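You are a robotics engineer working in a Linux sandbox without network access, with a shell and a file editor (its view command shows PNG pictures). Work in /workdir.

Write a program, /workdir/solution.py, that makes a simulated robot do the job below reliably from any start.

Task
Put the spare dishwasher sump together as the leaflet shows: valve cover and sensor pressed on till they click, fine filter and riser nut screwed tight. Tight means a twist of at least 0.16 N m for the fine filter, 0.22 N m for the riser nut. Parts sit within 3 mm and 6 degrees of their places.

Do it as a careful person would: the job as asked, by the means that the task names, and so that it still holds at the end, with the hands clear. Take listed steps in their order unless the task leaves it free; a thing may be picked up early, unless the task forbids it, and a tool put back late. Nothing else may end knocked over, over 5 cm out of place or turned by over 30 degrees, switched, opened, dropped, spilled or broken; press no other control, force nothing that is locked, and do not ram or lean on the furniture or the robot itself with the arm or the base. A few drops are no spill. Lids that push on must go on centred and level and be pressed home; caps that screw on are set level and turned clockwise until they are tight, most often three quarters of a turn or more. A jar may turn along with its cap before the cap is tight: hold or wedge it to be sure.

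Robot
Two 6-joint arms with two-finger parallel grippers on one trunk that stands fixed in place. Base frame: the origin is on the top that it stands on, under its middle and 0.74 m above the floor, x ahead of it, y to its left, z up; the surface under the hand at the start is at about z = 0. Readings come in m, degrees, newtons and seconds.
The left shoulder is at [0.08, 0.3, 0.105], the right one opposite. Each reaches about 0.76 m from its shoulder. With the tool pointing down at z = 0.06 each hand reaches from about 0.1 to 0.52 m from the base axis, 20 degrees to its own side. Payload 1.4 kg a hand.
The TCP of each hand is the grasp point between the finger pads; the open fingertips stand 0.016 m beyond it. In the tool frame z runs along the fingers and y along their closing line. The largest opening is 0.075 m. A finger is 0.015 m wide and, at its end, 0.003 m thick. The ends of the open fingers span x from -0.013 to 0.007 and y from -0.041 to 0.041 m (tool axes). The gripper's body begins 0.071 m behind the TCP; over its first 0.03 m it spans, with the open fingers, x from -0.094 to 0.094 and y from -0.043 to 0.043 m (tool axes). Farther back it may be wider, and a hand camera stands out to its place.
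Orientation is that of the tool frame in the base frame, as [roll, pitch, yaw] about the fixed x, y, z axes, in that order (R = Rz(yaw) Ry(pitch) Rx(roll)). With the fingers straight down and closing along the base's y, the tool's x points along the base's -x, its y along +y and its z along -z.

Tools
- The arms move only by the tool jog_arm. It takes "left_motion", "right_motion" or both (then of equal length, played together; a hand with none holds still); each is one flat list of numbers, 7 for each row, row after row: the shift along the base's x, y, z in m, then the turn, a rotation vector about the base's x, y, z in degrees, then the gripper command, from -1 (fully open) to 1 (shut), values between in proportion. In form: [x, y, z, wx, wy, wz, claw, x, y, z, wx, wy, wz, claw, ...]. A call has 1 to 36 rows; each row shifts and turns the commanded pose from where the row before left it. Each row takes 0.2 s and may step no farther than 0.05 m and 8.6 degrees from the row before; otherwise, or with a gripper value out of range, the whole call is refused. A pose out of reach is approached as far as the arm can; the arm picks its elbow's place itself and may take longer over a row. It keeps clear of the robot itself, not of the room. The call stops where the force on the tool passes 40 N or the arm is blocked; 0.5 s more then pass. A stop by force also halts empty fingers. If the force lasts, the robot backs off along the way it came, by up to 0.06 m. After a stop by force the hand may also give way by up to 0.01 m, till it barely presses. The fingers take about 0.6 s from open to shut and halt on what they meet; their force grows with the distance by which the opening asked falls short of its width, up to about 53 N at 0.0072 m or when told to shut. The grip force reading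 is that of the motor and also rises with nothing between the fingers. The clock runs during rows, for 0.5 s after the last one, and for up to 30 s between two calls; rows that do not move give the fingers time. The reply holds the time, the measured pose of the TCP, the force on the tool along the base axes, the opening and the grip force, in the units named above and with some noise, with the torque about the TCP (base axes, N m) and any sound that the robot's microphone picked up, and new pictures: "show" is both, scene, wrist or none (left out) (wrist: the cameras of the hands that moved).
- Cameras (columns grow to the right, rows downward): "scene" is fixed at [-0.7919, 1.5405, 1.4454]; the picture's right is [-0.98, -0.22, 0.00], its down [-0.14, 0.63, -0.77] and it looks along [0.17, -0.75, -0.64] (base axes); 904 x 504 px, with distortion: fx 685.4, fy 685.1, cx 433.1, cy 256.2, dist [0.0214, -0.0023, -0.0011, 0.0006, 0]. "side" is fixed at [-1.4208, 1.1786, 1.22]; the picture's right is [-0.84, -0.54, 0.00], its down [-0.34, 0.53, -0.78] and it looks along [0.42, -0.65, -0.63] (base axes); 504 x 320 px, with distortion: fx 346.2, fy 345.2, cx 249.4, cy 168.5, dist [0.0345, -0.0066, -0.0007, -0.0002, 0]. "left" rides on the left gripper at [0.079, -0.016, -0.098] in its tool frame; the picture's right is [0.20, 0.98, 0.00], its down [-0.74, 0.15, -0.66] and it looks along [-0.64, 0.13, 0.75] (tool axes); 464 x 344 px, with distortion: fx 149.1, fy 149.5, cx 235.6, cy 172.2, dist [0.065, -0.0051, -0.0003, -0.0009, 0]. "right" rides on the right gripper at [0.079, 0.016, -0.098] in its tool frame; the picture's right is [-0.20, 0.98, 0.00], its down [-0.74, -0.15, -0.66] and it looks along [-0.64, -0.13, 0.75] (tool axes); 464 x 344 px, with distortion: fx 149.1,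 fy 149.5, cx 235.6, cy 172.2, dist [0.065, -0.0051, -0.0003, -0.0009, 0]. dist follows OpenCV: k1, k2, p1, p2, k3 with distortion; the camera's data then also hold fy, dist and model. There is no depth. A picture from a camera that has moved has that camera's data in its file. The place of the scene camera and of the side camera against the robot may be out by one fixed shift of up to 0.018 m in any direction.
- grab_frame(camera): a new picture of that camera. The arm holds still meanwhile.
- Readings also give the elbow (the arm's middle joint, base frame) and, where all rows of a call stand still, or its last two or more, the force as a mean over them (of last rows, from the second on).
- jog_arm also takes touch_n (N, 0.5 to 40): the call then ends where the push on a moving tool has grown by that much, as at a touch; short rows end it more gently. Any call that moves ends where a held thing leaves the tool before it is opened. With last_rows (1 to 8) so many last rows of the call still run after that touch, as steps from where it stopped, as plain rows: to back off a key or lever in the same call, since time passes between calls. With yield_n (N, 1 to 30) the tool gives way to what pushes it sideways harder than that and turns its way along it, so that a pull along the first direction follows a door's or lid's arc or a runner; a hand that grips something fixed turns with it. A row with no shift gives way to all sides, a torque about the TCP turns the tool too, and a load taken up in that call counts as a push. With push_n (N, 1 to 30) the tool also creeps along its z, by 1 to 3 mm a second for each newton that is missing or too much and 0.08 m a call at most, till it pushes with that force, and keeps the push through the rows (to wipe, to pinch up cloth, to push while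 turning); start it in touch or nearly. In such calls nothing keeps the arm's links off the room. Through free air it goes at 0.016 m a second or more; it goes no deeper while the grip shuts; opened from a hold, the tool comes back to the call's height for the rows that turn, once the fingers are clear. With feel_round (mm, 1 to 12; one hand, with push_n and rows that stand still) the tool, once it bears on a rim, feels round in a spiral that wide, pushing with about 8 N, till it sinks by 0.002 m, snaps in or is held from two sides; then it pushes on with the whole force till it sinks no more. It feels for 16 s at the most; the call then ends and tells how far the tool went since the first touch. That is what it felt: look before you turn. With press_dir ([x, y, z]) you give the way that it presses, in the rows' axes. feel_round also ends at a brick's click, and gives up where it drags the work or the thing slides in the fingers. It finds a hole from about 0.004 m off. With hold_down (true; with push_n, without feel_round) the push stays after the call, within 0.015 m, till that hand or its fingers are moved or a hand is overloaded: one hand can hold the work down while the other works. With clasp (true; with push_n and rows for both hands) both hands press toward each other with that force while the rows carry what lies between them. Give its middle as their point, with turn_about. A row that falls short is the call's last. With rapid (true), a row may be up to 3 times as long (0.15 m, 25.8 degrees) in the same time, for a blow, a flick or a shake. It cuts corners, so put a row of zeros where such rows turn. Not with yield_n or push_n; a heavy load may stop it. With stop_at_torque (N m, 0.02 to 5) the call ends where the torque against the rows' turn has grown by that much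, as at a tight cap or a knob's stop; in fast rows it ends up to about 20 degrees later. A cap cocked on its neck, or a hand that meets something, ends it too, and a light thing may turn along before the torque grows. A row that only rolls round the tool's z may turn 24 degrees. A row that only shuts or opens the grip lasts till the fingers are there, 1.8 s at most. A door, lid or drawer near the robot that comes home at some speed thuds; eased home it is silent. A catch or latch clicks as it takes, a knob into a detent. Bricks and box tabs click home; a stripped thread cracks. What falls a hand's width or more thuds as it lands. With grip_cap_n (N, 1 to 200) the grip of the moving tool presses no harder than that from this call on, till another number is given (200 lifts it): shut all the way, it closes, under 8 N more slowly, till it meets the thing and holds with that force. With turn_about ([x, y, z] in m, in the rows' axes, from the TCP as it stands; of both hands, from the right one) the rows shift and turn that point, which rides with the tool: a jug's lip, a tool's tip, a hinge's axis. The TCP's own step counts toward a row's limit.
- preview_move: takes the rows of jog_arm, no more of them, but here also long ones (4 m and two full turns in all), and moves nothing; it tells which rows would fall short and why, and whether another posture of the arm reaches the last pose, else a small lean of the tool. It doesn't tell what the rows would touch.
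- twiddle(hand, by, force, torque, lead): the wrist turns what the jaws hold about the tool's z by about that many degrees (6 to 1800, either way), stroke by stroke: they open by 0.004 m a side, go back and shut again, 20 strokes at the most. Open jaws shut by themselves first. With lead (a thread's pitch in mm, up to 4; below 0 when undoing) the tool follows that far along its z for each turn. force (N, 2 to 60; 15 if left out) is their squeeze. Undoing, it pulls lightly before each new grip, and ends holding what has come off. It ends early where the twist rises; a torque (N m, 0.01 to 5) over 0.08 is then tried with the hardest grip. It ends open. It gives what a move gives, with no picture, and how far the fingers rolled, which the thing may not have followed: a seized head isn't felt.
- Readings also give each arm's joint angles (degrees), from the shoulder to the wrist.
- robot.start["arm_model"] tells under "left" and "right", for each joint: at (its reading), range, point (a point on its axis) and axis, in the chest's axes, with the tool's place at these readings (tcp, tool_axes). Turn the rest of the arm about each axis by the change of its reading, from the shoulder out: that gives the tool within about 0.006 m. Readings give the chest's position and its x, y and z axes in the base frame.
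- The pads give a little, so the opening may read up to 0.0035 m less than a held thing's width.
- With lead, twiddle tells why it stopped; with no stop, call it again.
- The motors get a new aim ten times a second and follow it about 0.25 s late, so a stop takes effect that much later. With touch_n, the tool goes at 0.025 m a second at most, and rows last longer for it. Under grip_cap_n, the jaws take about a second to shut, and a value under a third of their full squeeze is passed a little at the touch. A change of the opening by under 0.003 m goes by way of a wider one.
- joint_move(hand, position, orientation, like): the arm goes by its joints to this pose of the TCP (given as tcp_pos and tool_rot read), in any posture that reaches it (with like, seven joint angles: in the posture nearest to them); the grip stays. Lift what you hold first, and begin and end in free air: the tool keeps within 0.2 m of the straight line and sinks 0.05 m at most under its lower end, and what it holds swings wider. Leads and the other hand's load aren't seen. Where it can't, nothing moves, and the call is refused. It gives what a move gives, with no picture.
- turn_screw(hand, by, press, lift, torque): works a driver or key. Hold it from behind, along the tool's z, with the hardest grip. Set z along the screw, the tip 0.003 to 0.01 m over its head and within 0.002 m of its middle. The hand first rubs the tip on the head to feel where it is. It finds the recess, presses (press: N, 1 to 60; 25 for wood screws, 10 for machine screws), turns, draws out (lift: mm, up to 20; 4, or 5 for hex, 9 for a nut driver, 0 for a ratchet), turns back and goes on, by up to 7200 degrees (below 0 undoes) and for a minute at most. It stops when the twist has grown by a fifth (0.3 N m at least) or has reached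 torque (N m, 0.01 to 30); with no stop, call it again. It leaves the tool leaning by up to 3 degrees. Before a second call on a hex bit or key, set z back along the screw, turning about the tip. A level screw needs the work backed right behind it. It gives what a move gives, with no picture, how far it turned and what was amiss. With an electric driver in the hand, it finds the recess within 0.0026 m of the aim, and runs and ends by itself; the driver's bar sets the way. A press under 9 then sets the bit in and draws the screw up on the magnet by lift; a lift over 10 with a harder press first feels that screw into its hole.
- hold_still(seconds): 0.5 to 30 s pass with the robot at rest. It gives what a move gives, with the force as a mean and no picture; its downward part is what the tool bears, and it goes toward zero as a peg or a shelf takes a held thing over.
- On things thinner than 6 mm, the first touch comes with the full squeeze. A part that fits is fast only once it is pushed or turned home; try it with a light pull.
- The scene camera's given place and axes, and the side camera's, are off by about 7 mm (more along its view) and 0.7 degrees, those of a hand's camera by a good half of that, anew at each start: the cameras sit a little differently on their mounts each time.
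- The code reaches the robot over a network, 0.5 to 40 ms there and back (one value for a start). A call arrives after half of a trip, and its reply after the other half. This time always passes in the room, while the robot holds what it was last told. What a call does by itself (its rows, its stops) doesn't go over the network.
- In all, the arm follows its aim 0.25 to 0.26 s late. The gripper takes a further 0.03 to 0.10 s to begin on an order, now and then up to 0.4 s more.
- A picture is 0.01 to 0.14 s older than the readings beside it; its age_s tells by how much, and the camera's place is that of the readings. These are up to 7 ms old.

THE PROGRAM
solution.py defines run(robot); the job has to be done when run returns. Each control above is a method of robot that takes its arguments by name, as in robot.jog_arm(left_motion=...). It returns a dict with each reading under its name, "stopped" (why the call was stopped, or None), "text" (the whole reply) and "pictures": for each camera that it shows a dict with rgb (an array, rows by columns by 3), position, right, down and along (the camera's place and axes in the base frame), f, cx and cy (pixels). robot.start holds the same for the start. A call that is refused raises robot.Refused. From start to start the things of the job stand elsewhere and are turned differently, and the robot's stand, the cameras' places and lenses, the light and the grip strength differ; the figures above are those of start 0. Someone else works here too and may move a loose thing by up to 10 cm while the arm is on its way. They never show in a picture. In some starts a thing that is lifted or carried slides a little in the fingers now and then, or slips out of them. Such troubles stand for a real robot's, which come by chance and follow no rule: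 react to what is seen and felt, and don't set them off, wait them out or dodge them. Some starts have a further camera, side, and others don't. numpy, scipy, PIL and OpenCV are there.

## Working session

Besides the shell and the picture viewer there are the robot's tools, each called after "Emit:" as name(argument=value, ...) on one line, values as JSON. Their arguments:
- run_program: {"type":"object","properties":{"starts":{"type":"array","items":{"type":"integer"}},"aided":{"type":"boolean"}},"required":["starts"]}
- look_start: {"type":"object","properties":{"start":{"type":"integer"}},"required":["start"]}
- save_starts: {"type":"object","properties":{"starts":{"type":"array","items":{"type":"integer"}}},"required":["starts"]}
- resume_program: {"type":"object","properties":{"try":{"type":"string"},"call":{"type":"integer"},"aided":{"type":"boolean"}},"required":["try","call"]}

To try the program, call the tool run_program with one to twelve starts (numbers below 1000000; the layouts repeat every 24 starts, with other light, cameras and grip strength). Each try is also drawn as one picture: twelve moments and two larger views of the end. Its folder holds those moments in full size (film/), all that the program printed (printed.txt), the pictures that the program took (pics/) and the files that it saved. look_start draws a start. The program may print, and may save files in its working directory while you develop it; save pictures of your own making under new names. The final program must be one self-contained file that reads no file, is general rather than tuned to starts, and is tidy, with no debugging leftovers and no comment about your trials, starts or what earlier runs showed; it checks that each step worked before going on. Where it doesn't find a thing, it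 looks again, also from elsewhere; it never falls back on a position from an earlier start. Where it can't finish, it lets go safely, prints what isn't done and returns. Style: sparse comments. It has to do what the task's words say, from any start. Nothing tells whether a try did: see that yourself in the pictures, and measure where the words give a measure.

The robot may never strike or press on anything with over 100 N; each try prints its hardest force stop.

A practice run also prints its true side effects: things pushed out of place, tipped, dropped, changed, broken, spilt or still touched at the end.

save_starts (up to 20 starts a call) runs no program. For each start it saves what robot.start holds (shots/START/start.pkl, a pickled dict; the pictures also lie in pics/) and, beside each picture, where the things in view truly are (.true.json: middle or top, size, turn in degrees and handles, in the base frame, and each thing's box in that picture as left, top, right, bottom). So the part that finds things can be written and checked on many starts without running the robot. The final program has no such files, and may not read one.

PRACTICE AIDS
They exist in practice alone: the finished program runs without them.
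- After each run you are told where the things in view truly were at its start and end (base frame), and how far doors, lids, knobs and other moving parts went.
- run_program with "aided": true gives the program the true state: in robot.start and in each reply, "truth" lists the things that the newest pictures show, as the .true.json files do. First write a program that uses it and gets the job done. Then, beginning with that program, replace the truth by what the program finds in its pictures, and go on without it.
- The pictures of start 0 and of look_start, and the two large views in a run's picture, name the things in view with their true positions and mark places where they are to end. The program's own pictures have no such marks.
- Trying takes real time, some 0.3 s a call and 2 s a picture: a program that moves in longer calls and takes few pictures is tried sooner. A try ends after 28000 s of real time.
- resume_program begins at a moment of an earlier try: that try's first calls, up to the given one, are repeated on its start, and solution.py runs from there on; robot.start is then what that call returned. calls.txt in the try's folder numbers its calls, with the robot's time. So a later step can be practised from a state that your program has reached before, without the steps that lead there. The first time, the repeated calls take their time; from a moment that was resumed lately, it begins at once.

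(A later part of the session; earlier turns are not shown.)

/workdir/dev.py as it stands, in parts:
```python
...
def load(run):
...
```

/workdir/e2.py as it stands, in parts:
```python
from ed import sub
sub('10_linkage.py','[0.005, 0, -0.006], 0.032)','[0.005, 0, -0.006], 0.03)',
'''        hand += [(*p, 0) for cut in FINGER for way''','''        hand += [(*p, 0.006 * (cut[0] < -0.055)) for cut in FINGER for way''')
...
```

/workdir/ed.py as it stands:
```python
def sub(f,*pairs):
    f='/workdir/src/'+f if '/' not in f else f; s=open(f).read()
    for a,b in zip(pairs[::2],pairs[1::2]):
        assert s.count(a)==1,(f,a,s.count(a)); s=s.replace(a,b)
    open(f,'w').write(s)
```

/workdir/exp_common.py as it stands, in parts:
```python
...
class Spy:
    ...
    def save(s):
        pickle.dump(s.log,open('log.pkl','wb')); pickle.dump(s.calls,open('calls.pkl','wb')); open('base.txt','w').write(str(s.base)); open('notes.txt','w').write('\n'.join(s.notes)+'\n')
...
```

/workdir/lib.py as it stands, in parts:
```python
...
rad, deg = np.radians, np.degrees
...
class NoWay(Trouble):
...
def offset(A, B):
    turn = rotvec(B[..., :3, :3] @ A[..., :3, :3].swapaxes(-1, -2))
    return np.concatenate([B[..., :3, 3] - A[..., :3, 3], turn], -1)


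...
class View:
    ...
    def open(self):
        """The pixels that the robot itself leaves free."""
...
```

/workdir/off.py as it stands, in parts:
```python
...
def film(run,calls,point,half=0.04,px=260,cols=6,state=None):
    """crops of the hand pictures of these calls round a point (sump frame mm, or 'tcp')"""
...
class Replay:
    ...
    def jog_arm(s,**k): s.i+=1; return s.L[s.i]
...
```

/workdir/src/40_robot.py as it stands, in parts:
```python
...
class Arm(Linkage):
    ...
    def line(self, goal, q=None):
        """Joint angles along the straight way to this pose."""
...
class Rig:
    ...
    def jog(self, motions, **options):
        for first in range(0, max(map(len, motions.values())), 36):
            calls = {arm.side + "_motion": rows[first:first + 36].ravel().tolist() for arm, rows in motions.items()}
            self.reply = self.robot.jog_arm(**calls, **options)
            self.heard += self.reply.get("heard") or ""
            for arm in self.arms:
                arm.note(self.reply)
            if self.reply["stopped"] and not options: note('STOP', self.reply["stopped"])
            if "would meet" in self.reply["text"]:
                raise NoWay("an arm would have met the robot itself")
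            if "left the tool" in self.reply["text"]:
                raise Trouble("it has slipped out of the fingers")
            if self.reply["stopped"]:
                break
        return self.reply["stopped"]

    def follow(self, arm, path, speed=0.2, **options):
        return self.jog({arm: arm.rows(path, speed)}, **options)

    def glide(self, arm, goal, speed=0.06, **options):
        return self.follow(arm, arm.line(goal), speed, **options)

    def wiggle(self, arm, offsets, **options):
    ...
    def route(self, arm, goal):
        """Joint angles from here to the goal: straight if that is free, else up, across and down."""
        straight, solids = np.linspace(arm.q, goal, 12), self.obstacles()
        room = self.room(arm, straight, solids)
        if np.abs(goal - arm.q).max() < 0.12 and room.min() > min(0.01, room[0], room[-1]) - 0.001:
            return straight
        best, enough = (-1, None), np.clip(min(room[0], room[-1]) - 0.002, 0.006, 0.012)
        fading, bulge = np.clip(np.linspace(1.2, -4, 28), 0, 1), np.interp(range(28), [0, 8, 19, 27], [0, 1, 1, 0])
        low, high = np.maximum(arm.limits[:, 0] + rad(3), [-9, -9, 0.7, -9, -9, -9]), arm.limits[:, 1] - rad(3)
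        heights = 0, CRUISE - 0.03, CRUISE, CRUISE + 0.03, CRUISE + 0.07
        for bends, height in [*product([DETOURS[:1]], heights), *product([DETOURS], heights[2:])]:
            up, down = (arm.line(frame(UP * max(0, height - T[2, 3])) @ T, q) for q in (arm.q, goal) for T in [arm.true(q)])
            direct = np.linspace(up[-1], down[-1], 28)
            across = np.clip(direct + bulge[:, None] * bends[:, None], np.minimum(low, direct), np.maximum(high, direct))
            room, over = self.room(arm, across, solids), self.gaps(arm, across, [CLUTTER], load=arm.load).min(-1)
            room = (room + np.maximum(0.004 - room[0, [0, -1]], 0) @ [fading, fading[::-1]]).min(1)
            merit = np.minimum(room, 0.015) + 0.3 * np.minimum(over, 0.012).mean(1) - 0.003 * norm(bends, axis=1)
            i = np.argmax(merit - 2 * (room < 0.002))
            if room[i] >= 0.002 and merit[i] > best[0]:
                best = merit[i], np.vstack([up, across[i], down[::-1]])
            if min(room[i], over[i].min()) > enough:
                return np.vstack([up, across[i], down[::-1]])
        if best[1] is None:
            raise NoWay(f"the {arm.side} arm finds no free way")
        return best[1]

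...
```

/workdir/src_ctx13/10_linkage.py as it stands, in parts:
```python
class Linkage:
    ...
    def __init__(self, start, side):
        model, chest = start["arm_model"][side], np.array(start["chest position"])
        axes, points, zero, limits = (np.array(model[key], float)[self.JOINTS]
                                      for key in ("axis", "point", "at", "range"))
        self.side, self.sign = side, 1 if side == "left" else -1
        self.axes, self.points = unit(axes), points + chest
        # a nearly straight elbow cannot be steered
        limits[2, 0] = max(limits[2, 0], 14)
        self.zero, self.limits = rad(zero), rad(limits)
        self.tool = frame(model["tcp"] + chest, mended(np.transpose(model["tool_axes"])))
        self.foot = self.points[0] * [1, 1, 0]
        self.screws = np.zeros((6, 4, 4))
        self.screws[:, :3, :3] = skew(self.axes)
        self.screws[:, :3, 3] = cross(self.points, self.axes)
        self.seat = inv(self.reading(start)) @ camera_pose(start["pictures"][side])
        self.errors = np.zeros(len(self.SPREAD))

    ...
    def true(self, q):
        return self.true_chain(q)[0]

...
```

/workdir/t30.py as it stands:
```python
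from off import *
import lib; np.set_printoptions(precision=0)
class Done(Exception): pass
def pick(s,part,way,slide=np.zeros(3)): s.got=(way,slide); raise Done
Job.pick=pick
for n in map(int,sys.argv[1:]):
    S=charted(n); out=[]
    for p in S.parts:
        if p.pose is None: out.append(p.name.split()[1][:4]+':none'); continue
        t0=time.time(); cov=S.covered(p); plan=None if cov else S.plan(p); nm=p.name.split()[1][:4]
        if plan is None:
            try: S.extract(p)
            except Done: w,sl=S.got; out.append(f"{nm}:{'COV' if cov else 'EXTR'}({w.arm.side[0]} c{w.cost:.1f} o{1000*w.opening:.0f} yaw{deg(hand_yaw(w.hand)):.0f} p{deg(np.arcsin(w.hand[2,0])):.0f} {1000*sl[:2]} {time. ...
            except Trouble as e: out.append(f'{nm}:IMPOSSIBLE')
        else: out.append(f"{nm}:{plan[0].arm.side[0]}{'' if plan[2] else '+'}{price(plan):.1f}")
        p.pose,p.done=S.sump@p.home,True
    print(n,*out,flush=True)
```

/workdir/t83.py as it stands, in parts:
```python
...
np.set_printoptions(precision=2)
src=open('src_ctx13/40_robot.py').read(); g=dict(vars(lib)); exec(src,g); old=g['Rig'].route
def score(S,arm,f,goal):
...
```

```bash
cd /workdir && ls runs/035* && cat runs/035*/printed.txt | head -30; python3 - <<'E'
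import pickle,glob,numpy as np
R=[]
for d in sorted(glob.glob('runs/03[0-4]_*')+glob.glob('runs/029_*')):
    try: L=pickle.load(open(d+'/log.pkl','rb'))
    except Exception: continue
    for r in L:
        for s in ('left','right'): R.append([s=='left']+r[s+'_joint angles'])
R=np.array(R); np.save('joints.npy',R)
for side in (1,0):
    for lo in range(-120,120,15):
        m=(R[:,0]==side)&(R[:,7]>=lo)&(R[:,7]<lo+15)
        if m.any(): print(side,lo,m.sum(),np.percentile(R[m,5],[50,90,99,100]).round(1))
E
```

```text
calls.txt
film
film.png
pics
printed.txt
solution.py
[64.3, 60.9, 0.0, 30.6, 65.7, 89.3, -108.9] [2.5, -5.0, -0.1] [-0.05, -0.03, -0.01]
[64.3, 60.7, 0.0, 30.3, 68.0, 89.1, -108.9] [2.9, -5.4, 1.6] [0.07, 0.05, 0.01]
[64.3, 60.6, 0.0, 30.3, 67.9, 89.1, -108.9] [3.6, -5.6, 2.7] [0.06, 0.07, 0.0]
every row is in reach
1 -120 162 [76.5 83.4 85.3 85.5]
1 -105 520 [70.9 79.8 84.6 85.3]
1 -90 426 [65.4 83.8 84.2 84.5]
1 -75 741 [71.  81.2 83.5 84.1]
1 -60 530 [70.8 80.  84.  85.4]
1 -45 625 [69.4 77.4 84.2 86.5]
1 -30 573 [68.3 74.8 84.3 85.9]
1 -15 3720 [77.8 79.3 81.2 84.2]
1 0 3707 [78.6 80.  81.4 85.1]
1 15 648 [65.2 81.3 82.4 85. ]
1 30 379 [63.4 79.7 84.3 85.5]
1 45 636 [65.2 76.4 84.8 85.5]
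1 60 657 [66.5 78.6 83.1 86.5]
1 75 2052 [66.7 78.3 83.4 85.2]
1 90 2635 [68.5 78.3 83.1 85.4]
1 105 368 [70.4 81.4 84.5 85.3]
0 -120 242 [81.2 87.6 88.2 88.6]
0 -105 423 [74.6 82.2 85.2 85.6]
0 -90 380 [69.4 83.8 84.3 85. ]
0 -75 508 [71.  81.6 85.3 85.6]
0 -60 301 [69.1 79.5 83.1 85.8]
0 -45 212 [70.2 82.4 83.8 84.8]
0 -30 194 [69.4 81.3 89.6 89.6]
0 -15 4818 [78.  79.2 80.9 83.7]
0 0 8540 [78.6 80.6 81.2 85. ]
0 15 393 [63.8 81.4 83.1 83.5]
0 30 423 [62.1 80.1 83.9 85.8]
0 45 425 [65.  79.1 83.6 85. ]
0 60 197 [69.3 82.1 84.5 85. ]
0 75 491 [77.4 83.1 84.3 84.5]
0 90 494 [70.5 77.6 84.6 85.1]
0 105 338 [79.2 84.3 84.9 86. ]
```

```bash
cd /workdir && python3 - <<'E'
import pickle,glob,numpy as np
for d in sorted(glob.glob('runs/03[0-4]_*')+glob.glob('runs/029_*')):
    try: L=pickle.load(open(d+'/log.pkl','rb'))
    except Exception: continue
    if '149' in d: continue
    for n,r in enumerate(L):
        for l in r['text'].split('\n'):
            if 'out of reach' in l or 'leant' in l: print(d[5:],n,l[:200])
E
```

```text
029_start73 470 right hand out of reach, approached as far as the arm can: row 13 (row 13: the arm can't take that pose from this posture; short by 0.006 m and 1.0 degrees)
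029_start77 81 right hand out of reach, approached as far as the arm can: row 20 (row 20: the arm can't take that pose from this posture; short by 0.011 m and 2.0 degrees)
029_start77 92 right hand out of reach, approached as far as the arm can: row 21 (row 21: the arm can't take that pose from this posture; short by 0.016 m and 4.0 degrees)
029_start77 156 right hand out of reach, approached as far as the arm can: row 2 (row 2: joint 4 at its end (1 is at the shoulder); short by 0.005 m and 0.0 degrees)
029_start77 157 right hand out of reach, approached as far as the arm can: row 2 (row 2: joint 4 at its end (1 is at the shoulder); short by 0.006 m and 1.0 degrees)
029_start77 158 right hand out of reach, approached as far as the arm can: row 2 (row 2: joint 4 at its end (1 is at the shoulder); short by 0.006 m and 0.0 degrees)
029_start77 159 right hand out of reach, approached as far as the arm can: row 1 (row 1: joint 4 at its end (1 is at the shoulder); short by 0.005 m and 0.0 degrees)
029_start77 160 right hand out of reach, approached as far as the arm can: row 1 (row 1: joint 4 at its end (1 is at the shoulder); short by 0.005 m and 0.0 degrees)
029_start77 161 right hand out of reach, approached as far as the arm can: row 1 (row 1: joint 4 at its end (1 is at the shoulder); short by 0.005 m and 1.0 degrees)
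029_start77 162 right hand out of reach, approached as far as the arm can: row 1 (row 1: joint 4 at its end (1 is at the shoulder); short by 0.005 m and 1.0 degrees)
029_start77 163 right hand out of reach, approached as far as the arm can: row 1 (row 1: joint 4 at its end (1 is at the shoulder); short by 0.005 m and 1.0 degrees)
029_start77 164 right hand out of reach, approached as far as the arm can: row 1 (row 1: joint 4 at its end (1 is at the shoulder); short by 0.008 m and 1.0 degrees)
029_start77 165 right hand out of reach, approached as far as the arm can: row 1 (row 1: joint 4 at its end (1 is at the shoulder); short by 0.006 m and 1.0 degrees)
029_start77 166 right hand out of reach, approached as far as the arm can: row 1 (row 1: joint 4 at its end (1 is at the shoulder); short by 0.006 m and 1.0 degrees)
029_start77 167 right hand out of reach, approached as far as the arm can: row 1 (row 1: joint 4 at its end (1 is at the shoulder); short by 0.006 m and 1.0 degrees)
029_start77 168 right hand out of reach, approached as far as the arm can: row 1 (row 1: joint 4 at its end (1 is at the shoulder); short by 0.005 m and 1.0 degrees)
029_start77 169 right hand out of reach, approached as far as the arm can: row 1 (row 1: joint 4 at its end (1 is at the shoulder); short by 0.007 m and 1.0 degrees)
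029_start77 170 right hand out of reach, approached as far as the arm can: row 1 (row 1: joint 4 at its end (1 is at the shoulder); short by 0.007 m and 1.0 degrees)
029_start77 171 right hand out of reach, approached as far as the arm can: row 1 (row 1: joint 4 at its end (1 is at the shoulder); short by 0.007 m and 1.0 degrees)
029_start77 172 right hand out of reach, approached as far as the arm can: row 1 (row 1: joint 4 at its end (1 is at the shoulder); short by 0.009 m and 1.0 degrees)
029_start77 173 right hand out of reach, approached as far as the arm can: row 1 (row 1: joint 4 at its end (1 is at the shoulder); short by 0.006 m and 1.0 degrees)
029_start77 174 right hand out of reach, approached as far as the arm can: row 1 (row 1: joint 4 at its end (1 is at the shoulder); short by 0.007 m and 1.0 degrees)
029_start77 175 right hand out of reach, approached as far as the arm can: row 1 (row 1: joint 4 at its end (1 is at the shoulder); short by 0.007 m and 1.0 degrees)
029_start77 176 right hand out of reach, approached as far as the arm can: row 1 (row 1: joint 4 at its end (1 is at the shoulder); short by 0.006 m and 1.0 degrees)
029_start77 177 right hand out of reach, approached as far as the arm can: row 1 (row 1: joint 4 at its end (1 is at the shoulder); short by 0.008 m and 1.0 degrees)
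029_start77 178 right hand out of reach, approached as far as the arm can: row 1 (row 1: joint 4 at its end (1 is at the shoulder); short by 0.006 m and 1.0 degrees)
029_start77 179 right hand out of reach, approached as far as the arm can: row 1 (row 1: joint 4 at its end (1 is at the shoulder); short by 0.007 m and 1.0 degrees)
029_start77 180 right hand out of reach, approached as far as the arm can: row 1 (row 1: joint 4 at its end (1 is at the shoulder); short by 0.008 m and 1.0 degrees)
029_start77 181 right hand out of reach, approached as far as the arm can: row 1 (row 1: joint 4 at its end (1 is at the shoulder); short by 0.007 m and 1.0 degrees)
029_start77 182 right hand out of reach, approached as far as the arm can: row 1 (row 1: joint 4 at its end (1 is at the shoulder); short by 0.008 m and 1.0 degrees)
029_start77 183 right hand out of reach, approached as far as the arm can: row 1 (row 1: joint 4 at its end (1 is at the shoulder); short by 0.007 m and 1.0 degrees)
029_start77 184 right hand out of reach, approached as far as the arm can: row 1 (row 1: joint 4 at its end (1 is at the shoulder); short by 0.007 m and 1.0 degrees)
029_start77 185 right hand out of reach, approached as far as the arm can: row 1 (row 1: joint 4 at its end (1 is at the shoulder); short by 0.008 m and 1.0 degrees)
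029_start77 186 right hand out of reach, approached as far as the arm can: row 1 (row 1: joint 4 at its end (1 is at the shoulder); short by 0.007 m and 1.0 degrees)
029_start77 187 right hand out of reach, approached as far as the arm can: row 1 (row 1: joint 4 at its end (1 is at the shoulder); short by 0.008 m and 1.0 degrees)
029_start77 188 right hand out of reach, approached as far as the arm can: row 1 (row 1: joint 4 at its end (1 is at the shoulder); short by 0.009 m and 1.0 degrees)
029_start77 189 right hand out of reach, approached as far as the arm can: row 1 (row 1: joint 4 at its end (1 is at the shoulder); short by 0.006 m and 1.0 degrees)
029_start77 190 right hand out of reach, approached as far as the arm can: row 1 (row 1: joint 4 at its end (1 is at the shoulder); short by 0.008 m and 1.0 degrees)
029_start77 191 right hand out of reach, approached as far as the arm can: row 1 (row 1: joint 4 at its end (1 is at the shoulder); short by 0.007 m and 1.0 degrees)
029_start77 192 right hand out of reach, approached as far as the arm can: row 1 (row 1: joint 4 at its end (1 is at the shoulder); short by 0.007 m and 1.0 degrees)
029_start77 193 right hand out of reach, approached as far as the arm can: row 1 (row 1: joint 4 at its end (1 is at the shoulder); short by 0.009 m and 1.0 degrees)
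029_start77 194 right hand out of reach, approached as far as the arm can: row 1 (row 1: joint 4 at its end (1 is at the shoulder); short by 0.006 m and 1.0 degrees)
029_start77 195 right hand out of reach, approached as far as the arm can: row 1 (row 1: joint 4 at its end (1 is at the shoulder); short by 0.009 m and 1.0 degrees)
029_start77 196 right hand out of reach, approached as far as the arm can: row 1 (row 1: joint 4 at its end (1 is at the shoulder); short by 0.007 m and 1.0 degrees)
030_start98 92 right hand out of reach, approached as far as the arm can: row 26 (row 26: the arm is stretched; short by 0.019 m and 4.0 degrees)
030_start98 95 right hand out of reach, approached as far as the arm can: row 1 (row 1: joint 3, 4 at its end (1 is at the shoulder); short by 0.007 m and 2.0 degrees)
030_start98 101 right hand out of reach, approached as far as the arm can: row 1 (row 1: joint 3, 4 at its end (1 is at the shoulder); short by 0.004 m and 2.0 degrees)
033_start101 94 right hand out of reach, approached as far as the arm can: row 23 (row 23: the arm is stretched; short by 0.009 m and 2.0 degrees)
033_start122 80 right hand out of reach, approached as far as the arm can: row 22 (row 22: the arm can't take that pose from this posture; short by 0.01 m and 2.0 degrees)
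```

```bash
cd /workdir && ls runs/035*/film runs/035*/pics; cat runs/035*/solution.py | tail -20; python3 -c "
from PIL import Image;import glob
print([ (f,Image.open(f).size) for f in sorted(glob.glob('runs/035*/film/*'))+glob.glob('runs/035*/film.png')])"
```

```text
runs/035_start149/film:
00_0s.png
01_18s.png
02_56s.png
03_78s.png
04_106s.png
05_146s.png
06_183s.png
07_216s.png
08_273s.png
09_330s.png
10_418s.png
11_453s.png

runs/035_start149/pics:
243_scene.json
243_scene.png
244_side.json
244_side.png
245_left.json
245_left.png
import numpy as np, pickle
def run(robot):
    out=[robot.start]
    for cam in ('scene','side','left'):
        try: out.append(robot.grab_frame(camera=cam))
        except Exception as e: print(cam,e)
    for k in range(3):
        r=robot.hold_still(seconds=1); print(r['left_joint angles'],r['left_contact_force'],r['left_wrist_torque'])
    r=robot.preview_move(left_motion=[0,0,0,0,0,0,0]); print(r['text'][:600])
[('runs/035_start149/film/00_0s.png', (640, 400)), ('runs/035_start149/film/01_18s.png', (640, 400)), ('runs/035_start149/film/02_56s.png', (640, 400)), ('runs/035_start149/film/03_78s.png', (640, 400)), ('runs/035_start149/film/04_106s.png', (640, 400)), ('runs/035_start149/film/05_146s.png', (640, 400)), ('runs/035_start149/film/06_183s.png', (640, 400)), ('runs/035_start149/film/07_216s.png', (640, 400)), ('runs/035_start149/film/08_273s.png', (640, 400)), ('runs/035_start149/film/09_330s.png', (640, 400)), ('runs/035_start149/film/10_418s.png', (640, 400)), ('runs/035_start149/film/11_453s.png', (640, 400)), ('runs/035_start149/film.png', (1280, 1000))]
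```

```bash
cd /workdir && python3 - <<'E'
import cv2,numpy as np
a=cv2.imread('runs/035_start149/film/11_453s.png'); a=cv2.resize(a,None,fx=1.8,fy=1.8,interpolation=cv2.INTER_CUBIC)
b=cv2.imread('runs/035_start149/pics/245_left.png')[::-1,::-1]; b=cv2.resize(b,None,fx=1152/464,fy=1152/464,interpolation=cv2.INTER_CUBIC)
cv2.imwrite('v/a.png',np.vstack([a,b]))
E
```

```text
(no output)
```

View /workdir/v/a.png

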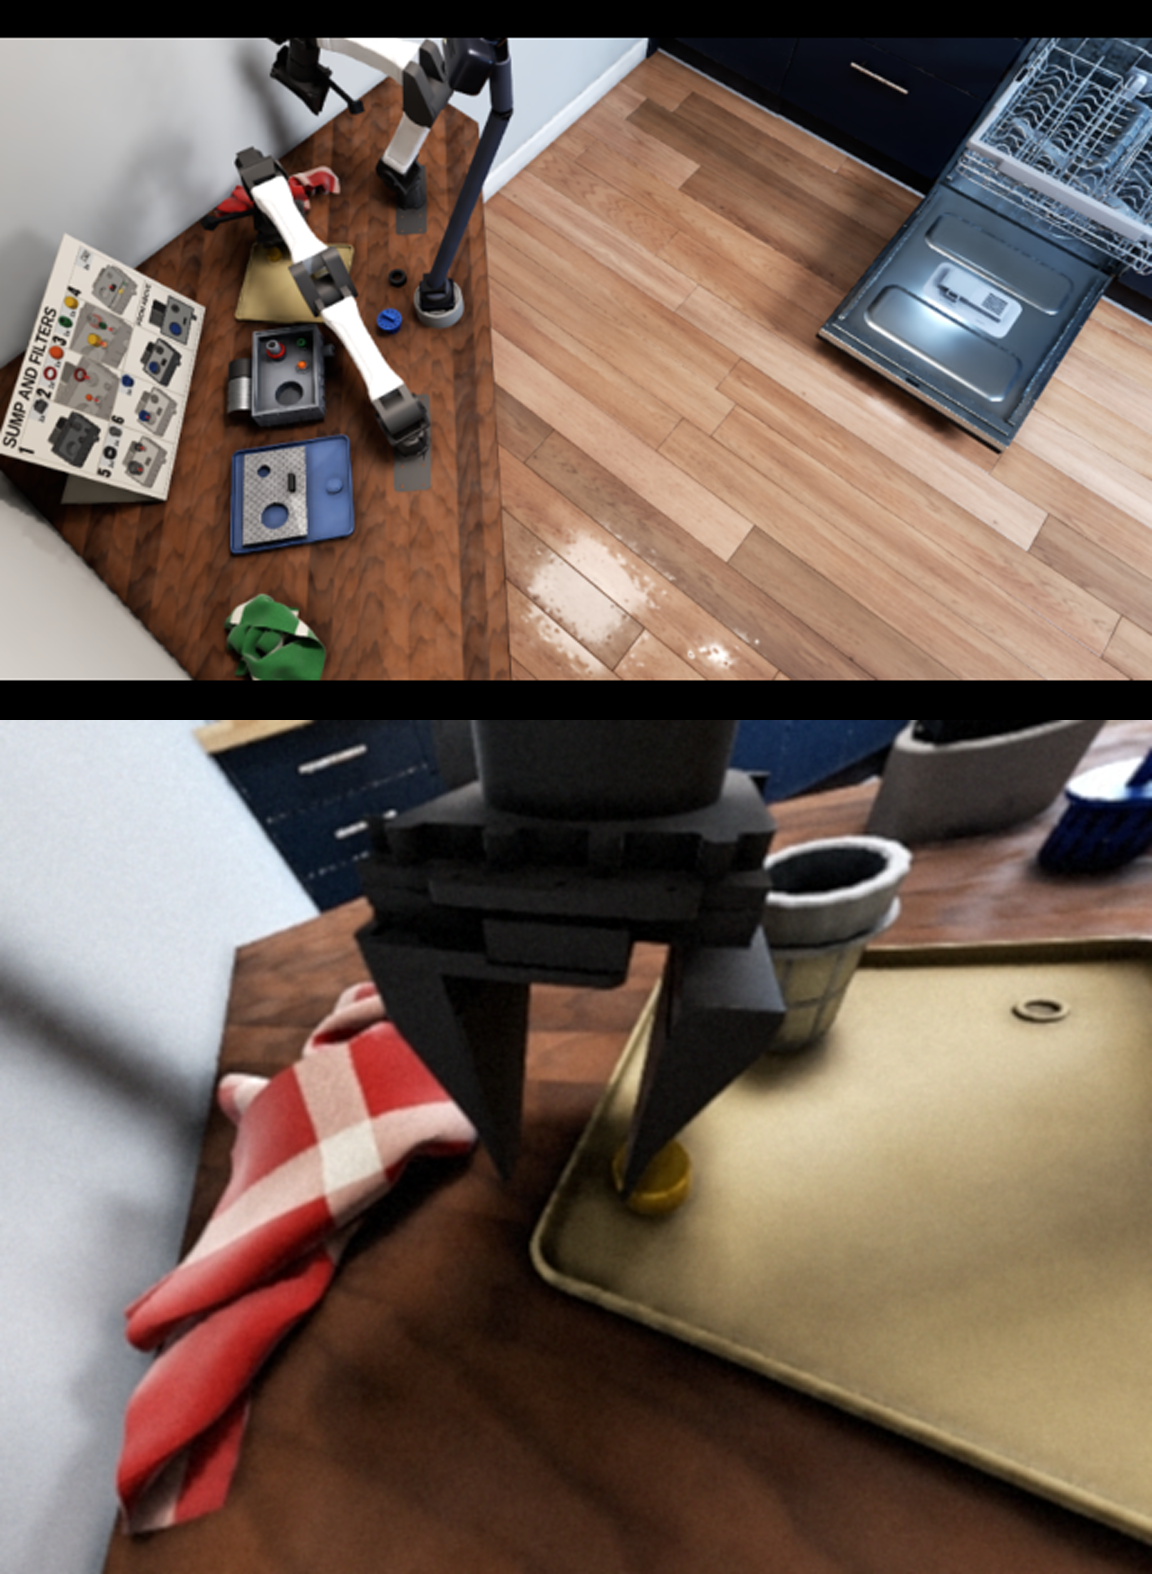

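```bash
cd /workdir
cp solution.py solution_dev_ctx13.py; cat > solution.py <<'E'
import numpy as np
def show(r,t):
    print(t,r['t'],r['left_tcp_pos'],r['left_tool_rot'],r['left_joint angles'],r['left_contact_force'],r['stopped'],[l[:160] for l in r['text'].split('\n') if not l.startswith(('left_','right_','t:','chest','truth'))])
def run(robot):
    r=robot.start; show(r,'start')
    try:
        r=robot.joint_move(hand='left',position=(np.array(r['left_tcp_pos'])+[0,0,0.03]).tolist(),orientation=r['left_tool_rot'],like=r['left_joint angles']); show(r,'jm')
    except robot.Refused as e: print('refused',e)
    r=robot.jog_arm(left_motion=[0,0.005,0.005,0,0,0,-0.12]*3); show(r,'jog')
    r=robot.jog_arm(left_motion=[0,0.0,0.0,2,1,0,-0.12]*4); show(r,'tilt')
    r=robot.jog_arm(left_motion=[0,0.0,-0.01,0,0,0,-0.12]*2,show='wrist'); show(r,'down')
    r=robot.jog_arm(left_motion=[0,0.0,-0.01,0,0,0,-0.12]*2,show='wrist'); show(r,'down')
E
```

```text
(no output)
```

Emit:
resume_program(try="034_start149", call=208, aided=true)

```text
start 149: the program ran to its end; ended at 456 s after 5 calls; force stops 0; side effects: smp hat is still touched; picture: runs/036_start149/film.png
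truly, at the start (base frame, m): spare sump unit middle [0.313, 0.155, 0.041], turned -86.0 degrees; valve ball middle [0.442, -0.06, 0.008], turned -93.0 degrees; riser seal middle [0.204, 0.382, 0.016], turned -86.0 degrees; sieve plate middle [0.311, 0.39, 0.026], turned -86.0 degrees; coarse strainer middle [0.101, 0.038, 0.025], turned 145.0 degrees; valve cover middle [0.413, -0.229, 0.008], turned -144.0 degrees; water sensor middle [0.04, -0.132, 0.01], turned 134.0 degrees; fine filter middle [0.244, -0.111, 0.038], turned -56.0 degrees; riser nut middle [0.089, -0.079, 0.009], turned 117.0 degrees; red tea towel middle [0.35, -0.323, 0.021], its own corners [[0.225, -0.327, 0.001], [0.316, -0.373, 0.001], [0.49, -0.273, 0.001], [0.38, -0.37, 0.023]], 19% lying open; blue parts tray middle [0.281, 0.388, 0.008], turned -86.0 degrees; beige parts tray middle [0.305, -0.086, 0.007], turned -97.0 degrees; sump leaflet middle [0.599, 0.165, 0.133], turned -93.0 degrees; green glass cloth middle [0.303, 0.647, 0.022], its own corners [[0.358, 0.699, 0.007], [0.318, 0.6, 0.001], [0.367, 0.617, 0.032], [0.238, 0.773, 0.001]], 25% lying open
truly, at the end (base frame, m): spare sump unit middle [0.313, 0.155, 0.041], turned -86.0 degrees; valve ball middle [0.269, 0.139, 0.048], turned -66.0 degrees; riser seal middle [0.319, 0.107, 0.057], turned -173.0 degrees; sieve plate middle [0.312, 0.39, 0.026], turned -85.0 degrees; coarse strainer middle [0.101, 0.038, 0.025], turned 145.0 degrees; valve cover middle [0.342, -0.131, 0.012], turned -150.0 degrees; water sensor middle [0.27, 0.094, 0.051], turned -101.0 degrees; fine filter middle [0.244, -0.111, 0.038], turned -56.0 degrees; riser nut middle [0.089, -0.079, 0.009], turned 117.0 degrees; beige parts tray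 middle [0.305, -0.086, 0.007], turned -97.0 degrees; red tea towel middle [0.35, -0.323, 0.021], its own corners [[0.225, -0.327, 0.001], [0.316, -0.373, 0.001], [0.49, -0.273, 0.001], [0.38, -0.37, 0.023]], 19% lying open; sump leaflet middle [0.599, 0.165, 0.133], turned -93.0 degrees; teal parts tray middle [0.311, -0.149, -0.395], turned -90.0 degrees
start 452.0 [0.3379, -0.1967, 0.0616] [165.7, -2.7, 6.6] [64.3, 59.5, 0.0, 32.1, 74.1, 87.8, -109.2] [1.1, -3.4, 1.9] None ['left hand out of reach, approached as far as the arm can: row 1 (row 1: joint 4 at its end (1 is at the shoulder); short by 0.003 m and 1.0 degrees)', "left joints allow a turn about the tool's z of: [0.0, 0.0]"]
refused it found no way there; nothing moved
jog 453.3 [0.3289, -0.164, 0.0659] [170.7, -1.1, 6.6] [63.7, 54.0, 0.0, 40.1, 76.8, 87.9, -109.6] [-0.9, 1.0, -0.3] None ["left joints allow a turn about the tool's z of: [0.0, 0.0]"]
tilt 454.6 [0.3308, -0.1664, 0.0609] [170.6, -0.9, 6.6] [63.5, 54.9, 0.0, 39.5, 76.3, 87.6, -109.8] [-1.3, 2.6, -2.8] None ["left joints allow a turn about the tool's z of: [0.0, 0.0]"]
down 455.5 [0.3205, -0.1459, 0.0523] [174.9, 0.3, 6.6] [63.6, 52.6, 0.0, 45.1, 77.5, 88.0, -109.7] [0.9, -2.6, 2.1] None ["left joints allow a turn about the tool's z of: [0.0, -20.0]"]
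down 456.5 [0.3205, -0.145, 0.0499] [174.1, 0.0, 6.6] [63.6, 50.9, 0.0, 49.0, 74.6, 88.0, -109.7] [-0.5, -0.4, 8.6] None ["left joints allow a turn about the tool's z of: [0.0, -30.0]"]
```

```bash
cd /workdir && python3 - <<'E'
import pickle,glob,re,collections
L=pickle.load(open('runs/034_start149/log.pkl','rb'))
print(L[209]['stopped'])
c=collections.Counter()
for d in sorted(glob.glob('runs/03[2-4]_*')):
    L=pickle.load(open(d+'/log.pkl','rb'))
    for r in L:
        if r.get('stopped'): c[re.sub(r'[-\d.]+','#',r['stopped']).replace('left','X').replace('right','X')]+=1
for k,v in c.most_common(): print(v,k)
E
```

```text
stopped in row 2 (left hand): the force on the tool changed by as much as was asked; the commanded pose now lies on the row's line, as far along as the tool got
96 stopped in row # (X hand): the torque grew by the amount asked; the commanded pose is now the measured one
62 stopped in row # (X hand): the force on the tool changed by as much as was asked; the commanded pose now lies on the row's line, as far along as the tool got
3 stopped in row # (X hand): the force on the tool passed its limit at # N (the readings are from after the stop); the commanded pose is now the measured one
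2 stopped in row # (X hand): the held thing X the tool; the commanded pose is now the measured one
```

```bash
cd /workdir && cat > t92.py <<'E'
import pickle,glob,sys,numpy as np
np.set_printoptions(precision=0,suppress=True)
for d in sorted(sum([glob.glob(f'runs/{p}_*') for p in sys.argv[1:]],[])):
    try: L=pickle.load(open(d+'/log.pkl','rb')); C=pickle.load(open(d+'/calls.pkl','rb'))
    except Exception: continue
    for n in range(1,len(L)):
        c=C[n][1]
        for s in ('left','right'):
            if s+'_motion' in c and not L[n]['stopped'] and 'push_n' not in c:
                R=np.reshape(c[s+'_motion'],(-1,7)); m=R[:,:3].sum(0); a=np.array(L[n][s+'_tcp_pos'])-L[n-1][s+'_tcp_pos']
                if np.linalg.norm((a-m)[:2])>0.009: print(d[5:],n,s[0],len(R),1000*m,1000*(a-m),[k for k in C[n-1][1] if 'motion' not in k] if n>1 else '',(L[n-1].get('stopped') or '')[20:60])
E
python3 t92.py 032 033 034 | grep -v start149 | head -50
```

```text
033_start101 94 r 36 [-84. 148. 285.] [ -25. -167.  231.] ['show'] 
033_start122 80 r 36 [-53. 207. 290.] [  21. -176.  219.] ['show'] 
034_start147 451 l 22 [-112.  -81.  -21.] [ -7.   8. -15.] [] 
034_start147 525 l 25 [-112.  -84.  -20.] [ -7.   9. -16.] [] 
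```

```bash
cd /workdir && cp -r src src_ctx14 && python3 - <<'E'
from ed import sub
sub('10_linkage.py','limits[2, 0] = max(limits[2, 0], 14)','limits[2, 0] = max(limits[2, 0], 39)')
sub('10_linkage.py','# a nearly straight elbow cannot be steered','# a stretched arm is hard to steer')
sub('40_robot.py','''        low, high = np.maximum(arm.limits[:, 0] + rad(3), [-9, -9, 0.7, -9, -9, -9]), arm.limits[:, 1] - rad(3)
''','''        low, high = (arm.limits + rad([3, -3])).T
''')
sub('40_robot.py','''            if "would meet" in self.reply["text"]:
                raise NoWay("an arm would have met the robot itself")
''','''            if "would meet" in self.reply["text"] or "out of reach" in self.reply["text"]:
                raise NoWay("an arm cannot go that way")
''')
sub('40_robot.py','''        return self.follow(arm, arm.line(goal), speed, **options)
''','''        """Takes the tool straight to the goal, and back again if it veers off."""
        path = arm.line(goal)
        rows = arm.rows(path, speed)
        stop = self.jog({arm: rows}, **options)
        if not stop and norm(offset(arm.pose, arm.true(path[-1]))[:2]) > 0.015:
            self.jog({arm: np.c_[-rows[::-1, :6], rows[:, 6]]})
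            raise NoWay(f"the {arm.side} arm does not follow")
        return stop
''')
E
grep -n "follow(" src/*.py; (time python3 t30.py $(seq 0 11) > o0.txt 2>&1 &  python3 t30.py $(seq 12 23) > o1.txt 2>&1; wait); cat o0.txt o1.txt | cut -c1-250
```

```text
src/40_robot.py:93:    def follow(self, arm, path, speed=0.2, **options):
src/40_robot.py:189:        if self.follow(arm, self.route(arm, goal), 0.2 if arm.load is None else 0.13):
src/70_job.py:128:            self.follow(arm, path[int(np.argmin(np.abs(path - arm.q).max(1)))::-1])
Traceback (most recent call last):
  File "/workdir/t30.py", line 1, in <module>
    from off import *
  File "/workdir/off.py", line 5, in <module>
    np.set_printoptions(precision=4,suppress=True,linewidth=170)
    ^^
NameError: name 'np' is not defined
12 seal:l0.8 ball:l0.9 sens:l0.5 cove:r+1.5 plat:l0.2 nut:l0.7 filt:r+0.3 stra:r+0.4
13 seal:l0.8 ball:l0.8 sens:l0.5 cove:l0.8 plat:l0.2 nut:r+2.0 filt:l0.3 stra:COV(r c0.7 o61 yaw84 p-0 [ 3. 30.] 5s)
14 seal:l0.8 ball:r1.2 sens:r+1.9 cove:r+1.6 plat:l0.9 nut:COV(r c3.5 o48 yaw120 p20 [-15.  26.] 3s) filt:l0.2 stra:l+0.9
15 seal:l0.8 ball:r1.0 sens:r0.7 cove:r+1.6 plat:l+0.4 nut:r+1.4 filt:r+0.8 stra:r+0.6
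16 seal:l0.8 ball:l0.8 sens:r+1.4 cove:r+1.5 plat:l0.3 nut:l0.5 filt:r+0.3 stra:r+0.5
17 seal:r0.8 ball:r1.4 sens:r0.5 cove:r0.7 plat:l+0.6 nut:r0.6 filt:r0.2 stra:COV(r c5.1 o38 yaw81 p20 [ 5. 30.] 3s)
18 seal:l0.9 ball:l0.9 sens:r0.7 cove:l1.0 plat:l0.3 nut:r+1.4 filt:l0.3 stra:r+0.5
19 seal:l0.7 ball:l0.9 sens:l0.5 cove:l0.7 plat:l0.3 nut:l0.5 filt:l0.3 stra:r+0.5
20 seal:l0.8 ball:r1.1 sens:l+6.7 cove:r+1.6 plat:l0.2 nut:l0.5 filt:r+0.3 stra:r+0.5
21 seal:l0.7 ball:r0.9 sens:r+1.1 cove:l0.9 plat:l+0.6 nut:r+1.4 filt:r+0.3 stra:l0.4
22 seal:l0.7 ball:l0.8 sens:r+1.0 cove:l0.7 plat:l0.1 nut:COV(r c2.8 o48 yaw135 p20 [-21.  21.] 3s) filt:r+0.4 stra:l0.4
23 seal:l0.8 ball:l1.1 sens:r+0.8 cove:l0.7 plat:l0.4 nut:r+1.3 filt:l0.3 stra:l0.4
real	0m0.060s
user	0m0.043s
sys	0m0.010s
```

```bash
cd /workdir && (time python3 t30.py $(seq 0 11) > o0.txt 2>&1); cat o0.txt | cut -c1-250
```

```text
0 seal:l0.9 ball:l0.8 sens:l0.6 cove:l0.8 plat:l0.4 nut:r+1.3 filt:r+0.8 stra:r+0.4
1 seal:l0.8 ball:l0.9 sens:r0.8 cove:r+1.5 plat:l0.4 nut:l0.5 filt:r+0.3 stra:l+0.6
2 seal:l0.8 ball:r0.9 sens:l0.5 cove:l0.7 plat:l+0.6 nut:r+1.3 filt:l0.2 stra:COV(r c1.4 o42 yaw95 p0 [-2. 30.] 4s)
3 seal:l0.8 ball:l0.8 sens:r1.6 cove:r+1.6 plat:l0.2 nut:r+1.3 filt:l0.4 stra:r+1.1
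4 seal:l0.7 ball:l0.8 sens:EXTR(r c0.7 o31 yaw-19 p0 [0. 0.] 1s) cove:l0.8 plat:l+0.4 nut:r+1.6 filt:l1.1 stra:r+0.5
5 seal:l0.8 ball:r1.2 sens:r0.7 cove:r+1.7 plat:l0.2 nut:r+1.3 filt:none stra:r+0.3
6 seal:r0.8 ball:r0.8 sens:r0.5 cove:COV(r c6.2 o35 yaw75 p20 [ 8. 29.] 2s) plat:r0.5 nut:r0.6 filt:r0.2 stra:COV(r c1.7 o43 yaw-63 p-20 [-14.  27.] 4s)
7 seal:l0.8 ball:l0.9 sens:l0.5 cove:r+1.5 plat:l+0.5 nut:COV(r c1.6 o48 yaw120 p0 [-15.  26.] 2s) filt:l0.7 stra:COV(r c1.2 o43 yaw73 p-0 [ 9. 29.] 4s)
8 seal:l0.8 ball:l0.8 sens:r1.4 cove:l0.7 plat:l0.3 nut:l0.5 filt:r+0.3 stra:r+0.9
9 seal:l0.8 ball:l0.8 sens:l+5.4 cove:l0.8 plat:l0.2 nut:l0.5 filt:r+1.1 stra:none
10 seal:l0.8 ball:r0.8 sens:r0.5 cove:COV(r c9.8 o41 yaw75 p0 [ 5. 17.] 2s) plat:l0.3 nut:r0.7 filt:r0.7 stra:r+0.5
11 seal:l0.8 ball:l0.9 sens:l0.5 cove:r+1.6 plat:l0.7 nut:r+1.5 filt:l0.2 stra:r+0.5
real	1m57.304s
user	1m56.451s
sys	0m0.395s
```

```bash
cd /workdir && cat src/35_fit.py src/36_find.py; W=200 ./n.sh 034_start149 | tail -32
```

```text
def trace(view, rows, reach):
    """Where these edges really lie in the picture, their normals there, and how clear they are."""
    uv = view.project(rows[:, :3])
    along = unit(view.project(rows[:, :3] + 1e-4 * rows[:, 3:6]) - uv)
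    normal = along[:, ::-1] * [1, -1]
    steps = np.arange(-reach - 0.5, reach + 0.51, 0.5)
    profile = np.mean([sample(view.colours, (uv + a * along)[:, None] + steps[:, None] * normal[:, None],
                              cv2.INTER_CUBIC) for a in (-0.8, 0, 0.8)], 0)
    change = profile[:, 2:] - profile[:, :-2]
    slope = np.where(rows[:, 6:].any(1)[:, None], np.einsum("nsc,nc->ns", change, rows[:, 6:]),
                     norm(change, axis=-1) / 1.7)
    peak = np.clip((slope * np.exp(-0.5 * (steps[1:-1] / reach) ** 2)).argmax(1), 1, len(steps) - 4)
    a, b, c = (slope[np.arange(len(rows)), peak + k] for k in (-1, 0, 1))
    shift = 0.25 * (a - c) / np.minimum(a - 2 * b + c, -1e-6)
    clear = np.clip(b / (profile.mean((1, 2)) + 20) / 0.1, 0, 1) ** 2 * (np.abs(shift) < 0.6)
    return uv + (steps[peak + 1] + np.clip(shift, -0.6, 0.6))[:, None] * normal, normal, clear


def visible_edges(shape, pose, view, screens):
    rows = shape.edges(carry(inv(pose), view.eye))
    seen = np.c_[carry(pose, rows[:, :3]), rows[:, 3:6] @ pose[:3, :3].T, rows[:, 6:]]
    keep = view.shows(seen[:, :3], screens)
    return rows[keep, :3], seen[keep]


Fit = namedtuple("Fit", "pose share merit odds")


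def fit(shape, pose, views, spread, reaches=(4, 2.5, 1.5), screens=(), about=None):
    """The pose near this one at which the shape's edges meet the pictures'."""
    about = frame(pose[:3, 3]) if about is None else about
    basis, x, start = np.kron(np.eye(2), about[:3, :3]) * spread, np.zeros(6), pose
    basis[:3] += skew(about[:3, 3] - pose[:3, 3]) @ basis[3:]
    for reach in reaches:
        marks = [(view, P, *trace(view, rows, reach)) for view in views
                 for P, rows in [visible_edges(shape, pose, view, screens)] if len(P)]
        if sum(len(mark[1]) for mark in marks) < 8:
            return Fit(pose, 0.0, -np.inf, -np.inf)
        clear = np.concatenate([mark[-1] for mark in marks])
        for softness in (reach / 2, reach / 4, reach / 4):
            miss, J = [], []
            for view, P, target, normal, _ in marks:
                P = carry(pose, P)
                uv = view.project(P)
                slope = ((view.project(P + 1e-5 * np.eye(3)[:, None]) - uv) * normal).sum(-1).T / 1e-5
                miss.append(((uv - target) * normal).sum(1))
                J.append(np.c_[slope, cross(P - pose[:3, 3], slope)] @ basis)
            miss, J = np.concatenate(miss), np.vstack(J)
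            weighted = J.T * clear / (softness ** 2 + miss ** 2) / 2
            x -= np.linalg.solve(weighted @ J + np.eye(6), weighted @ miss + x)
            pose = nudged(start, basis @ x)
    met = (clear > 0.3) & (np.abs(miss) < 0.8)
    odds = (clear * np.log((0.64 + reach ** 2) / (0.64 + np.minimum(miss ** 2, reach ** 2)))).sum() - 0.4 * len(met) - x @ x
    return Fit(pose, met.mean(), met.sum() - 0.4 * len(met), odds)


def top_view(views, grid, image=lambda view: view.colours):
    """The median of what the views show at these points, and how many show each."""
    layers = []
    for view in views:
        uv = view.project(grid)
        seen = sample(view.open, uv, cv2.INTER_NEAREST, cv2.BORDER_CONSTANT) & (view.pixel_size(grid) < 0.004)
        if seen.any():
            layer = sample(image(view), uv).reshape(grid.shape[:2] + (-1,))
            layers.append(np.where(seen[..., None], layer, np.float32(np.inf)))
    layers = np.sort(layers, axis=0)
    count = np.isfinite(layers[..., :1]).sum(0)
    middle = np.take_along_axis(layers, np.stack([np.maximum(count - 1, 0) // 2, count // 2]), 0).mean(0)
    return np.where(count > 0, middle, 0), count[..., 0]


def search(shape, views, height=0.0, step=0.003):
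    """The level pose at which the shape's edges stand out most in the top views."""
    levels, scores = np.round(shape.lines[:, 2] / 0.008), 0
    r = int(norm(shape.lines[:, :2], axis=1).max() / step) + 3
    yaws = rad(np.arange(0, 360, 3))
    for level in np.unique(levels):
        rows = shape.lines[levels == level]
        grid = lattice(*BENCH, step, height + rows[:, 2].mean())
        layer = np.log(top_view(views, grid)[0] @ BRIGHT + 20).astype(np.float32)
        slopes = np.dstack([np.tanh(g / 0.1) for g in np.gradient(blur(layer, 0.8))])
        slopes, found = np.pad(slopes, ((r, r), (r, r), (0, 0))), np.zeros((len(yaws),) + layer.shape, np.float32)
        for total, yaw in zip(found, yaws):
            R = rot(UP * yaw)
            places = np.round(rows[:, :3] @ R.T / step).astype(int) + r
            lefts = cross(UP, rows[:, 3:6] @ R.T) * rows[:, 6:].sum(1, keepdims=True)
            kernel = np.zeros((2 * r + 1, 2 * r + 1, 2), np.float32)
            np.add.at(kernel, (places[:, 0], places[:, 1]), lefts[:, :2])
            total += cv2.matchTemplate(slopes, kernel, cv2.TM_CCORR)
        scores = scores + found
    k, i, j = np.unravel_index(scores.argmax(), scores.shape)
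    return flat((*grid[i, j, :2], height), yaws[k])
def closest(views, point, screens=(), count=6):
    showing = [view for view in views if norm(view.eye - point) < 0.5 and view.shows(point[None], screens)[0]]
    return sorted(showing, key=lambda view: norm(view.eye - point))[:count]


def coverage(views, grid, paint):
    """How much of what the views show at these points has this paint."""
    painted = total = np.zeros(grid.shape[:-1])
    for view in views:
        uv = view.project(grid)
        weight = sample(view.open, uv, cv2.INTER_NEAREST, cv2.BORDER_CONSTANT) / np.maximum(view.pixel_size(grid), 0.002) ** 2
        painted, total = painted + weight * sample(view.paint(*paint), uv), total + weight
    return (painted / (total + 2e4)).astype(np.float32)


def morphed(marked, *steps):
    """The mask after growing (above 0) or shrinking by each of these numbers of cells."""
    marked = marked.astype(np.uint8)
    for cells in steps:
        disc = cv2.getStructuringElement(cv2.MORPH_ELLIPSE, (2 * abs(cells) + 1,) * 2)
        marked = (cv2.dilate if cells > 0 else cv2.erode)(marked, disc)
    return marked > 0


def outlines(marked):
    return cv2.findContours(marked.T.astype(np.uint8), cv2.RETR_EXTERNAL, cv2.CHAIN_APPROX_NONE)[0]


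def walls(views, known):
    """The walls and the leaflet: the broad colourless things behind the work."""
    grid = lattice(*BENCH, 0.004)
    plain = (coverage(views, grid, ((0, 360), (0.2, 9))) < 0.5) & (gap(known, grid + 0.02 * UP) > 0.03)
    behind = np.cumprod(morphed(plain, 2, -14, 12)[::-1], 0)[::-1] * (grid[..., 0] > 0.12)
    return Heap(morphed(morphed(behind, 5) & plain, 2), 0.004, 1.0)


def cloth(views, paint):
    dyed = morphed(coverage(views, lattice(*BENCH, 0.003, 0.03), paint) > 0.35, -1, 5, -4)
    broad = [line[..., ::-1].copy() for line in outlines(dyed) if cv2.contourArea(line) > 300]
    marked = cv2.drawContours(np.zeros(dyed.shape, np.uint8), broad, -1, 1, cv2.FILLED)
    return Heap(morphed(marked, 9, -8), 0.003, 0.065)


def tray(views, paint):
    """The pose of the tray that has this paint, if it shows."""
    grid = lattice(*BENCH, 0.002, 0.012)
    for line in outlines(morphed(coverage(views, grid, paint) > 0.45, -1, 3, -2)):
        middle, size, turn = cv2.minAreaRect(line)
        if 85 < min(size) and max(size) < 130:
            return flat((*0.002 * np.array(middle) + BENCH[0], 0), wrap(rad(turn), np.pi / 2))


def blobs(part, views, grid, known):
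    """The spots of the grid, clear of the known things, over which the part's paint makes the best blots of its size."""
    radius, ring = part.shape.radius, part.paint in (RED, PLAIN)
    apart = norm(lattice((-20, -20), (21, 21), 1), axis=-1) * (grid[1, 0, 0] - grid[0, 0, 0])
    inside = (apart < 0.9 * radius) & (apart >= 0.65 * radius * ring)
    around = (apart > radius + 0.004) & (apart < radius + 0.014) | (apart < 0.45 * radius * (part.paint is RED))
    painted = coverage(views, grid + UP * part.shape.height * (0.9 if ring else 0.6), part.paint)
    score = cv2.filter2D(painted, -1, inside / inside.sum() - around / around.sum(), borderType=cv2.BORDER_REPLICATE)
    peaks = (score == cv2.dilate(score, np.ones((11, 11), np.uint8))) & (score > 0.15)
    points = grid[peaks][np.argsort(-score[peaks])]
    return points[gap(known, points + 0.01 * UP) > 0.004]


def painted(part, pose, views, screens):
    """The share of the part's side that shows its paint."""
    turn = np.linspace(0, 2 * np.pi, 12, endpoint=False)
    P = np.vstack([np.c_[0.8 * r * np.cos(turn), 0.8 * r * np.sin(turn), 0 * turn + (low + high) / 2]
                   for r, low, high in part.shape.steps / 1000])
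    P = carry(pose, P)
    shares = [sample(view.paint(*part.paint), view.project(P)[None])[0, view.shows(P, screens)] for view in views]
    return np.concatenate(shares + [[0]]).mean()


def stance(part, spot, views, screens, leeway, tilts):
    """How the part stands, lies or leans at about this spot; in doubt, upright."""
    shape, fits, sway = part.shape, [], 0.03 if tilts is part.rests else 0.25
    body = shape if part.folds > 2 else Turned(shape.steps, shape.colour)
    step, reaches = (20, (8, 5, 3, 1.5)) if shape.height > 0.03 else (40, (6, 3, 2, 1.5))
    for tilt in tilts:
        spread = [0.006, 0.006, leeway, sway, sway, 0.3 * (0 < tilt < 180)]
        fits += [fit(body, part.laid(spot, yaw, tipped(tilt)), views, spread, reaches, screens)
                 for yaw in rad(range(0, 360 if tilt % 180 else 1, step))]
    # a part on its head shows so plain an outline that a middling match means nothing
    fits = [found for found in fits if found.pose[2, 2] > -0.9 or found.share > 0.65]
    pose = max(fits, key=lambda found: found.merit * (1.3 if found.pose[2, 2] > 0.8 and found.merit > 0 else 1)).pose
    if part.folds == 2:
        fits = [fit(shape, pose @ flat((0, 0, 0), spin), views, [0.0005] * 3 + [0.01] * 3, (1.5,), screens)
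                for spin in rad(range(0, 180, 6))]
        pose = max(fits, key=lambda found: found.merit).pose
    return fit(shape, pose, views, [0.003, 0.003, leeway, 0.05, 0.05, 0.03], (2, 1.5), screens)
281 KEEP
288 press [ 0. -0.7 -2.1 -7.3 1. 0.2] [0.3 1.5 8.8] snap
290 sump 0.93 [ 0.4 0.2 -0.4 0.6 1.7 -4.8]
290 place valve cover 0.83 [ 0.2 -0.1 0.8 -0.6 -4. -0. ] {[0.269, 0.14, 0.051], 'tilt': 0} 0.95
290 KEEP
292 hover sieve plate 0.83 [-0.7 -0.1 -0.1 -0.7 0.1 9.5]
294 down [ 1. -0.3 0.9 -3.9 2.1 -5. ]
297 grip 0.0096 57.1 [-0.1 -0. -0. -3. -3.2 0.3]
299 inhand 0.75 [-0.1 0.3 -0.6 -8.2 -0.2 3.6] 0.0096 (array([16.5, -1.9, 0. ]), 1)
300 DROP sieve plate [271.9 319.8 136.4]
302 TROUBLE sieve plate it has slipped out of the fingers
302 KEEP
309 find_sump 0.86 [ 0.3 0.1 -0. 4.6 0.4 -1.9]
346 find sieve plate None
346 TROUBLE sieve plate the sieve plate is nowhere to be seen
346 KEEP
351 find_sump 0.71 [ 0.6 0. 0.8 -3.2 -3.1 -0.5]
386 find sieve plate None
386 TROUBLE sieve plate the sieve plate is nowhere to be seen
386 KEEP
391 find_sump 0.9 [-1.3 0.3 -1. 2.2 6.8 3. ]
426 find sieve plate None
426 TROUBLE sieve plate the sieve plate is nowhere to be seen
426 KEEP
431 find_sump 0.88 [ 0.4 -0.3 0.2 -1.6 -3.6 -1.4]
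466 find sieve plate None
466 TROUBLE sieve plate the sieve plate is nowhere to be seen
466 KEEP
471 find_sump 0.86 [ 0.3 -0.1 0. 1.9 -0.5 -0.2]
506 find sieve plate None
506 TROUBLE sieve plate the sieve plate is nowhere to be seen
507 END 1747 139
```

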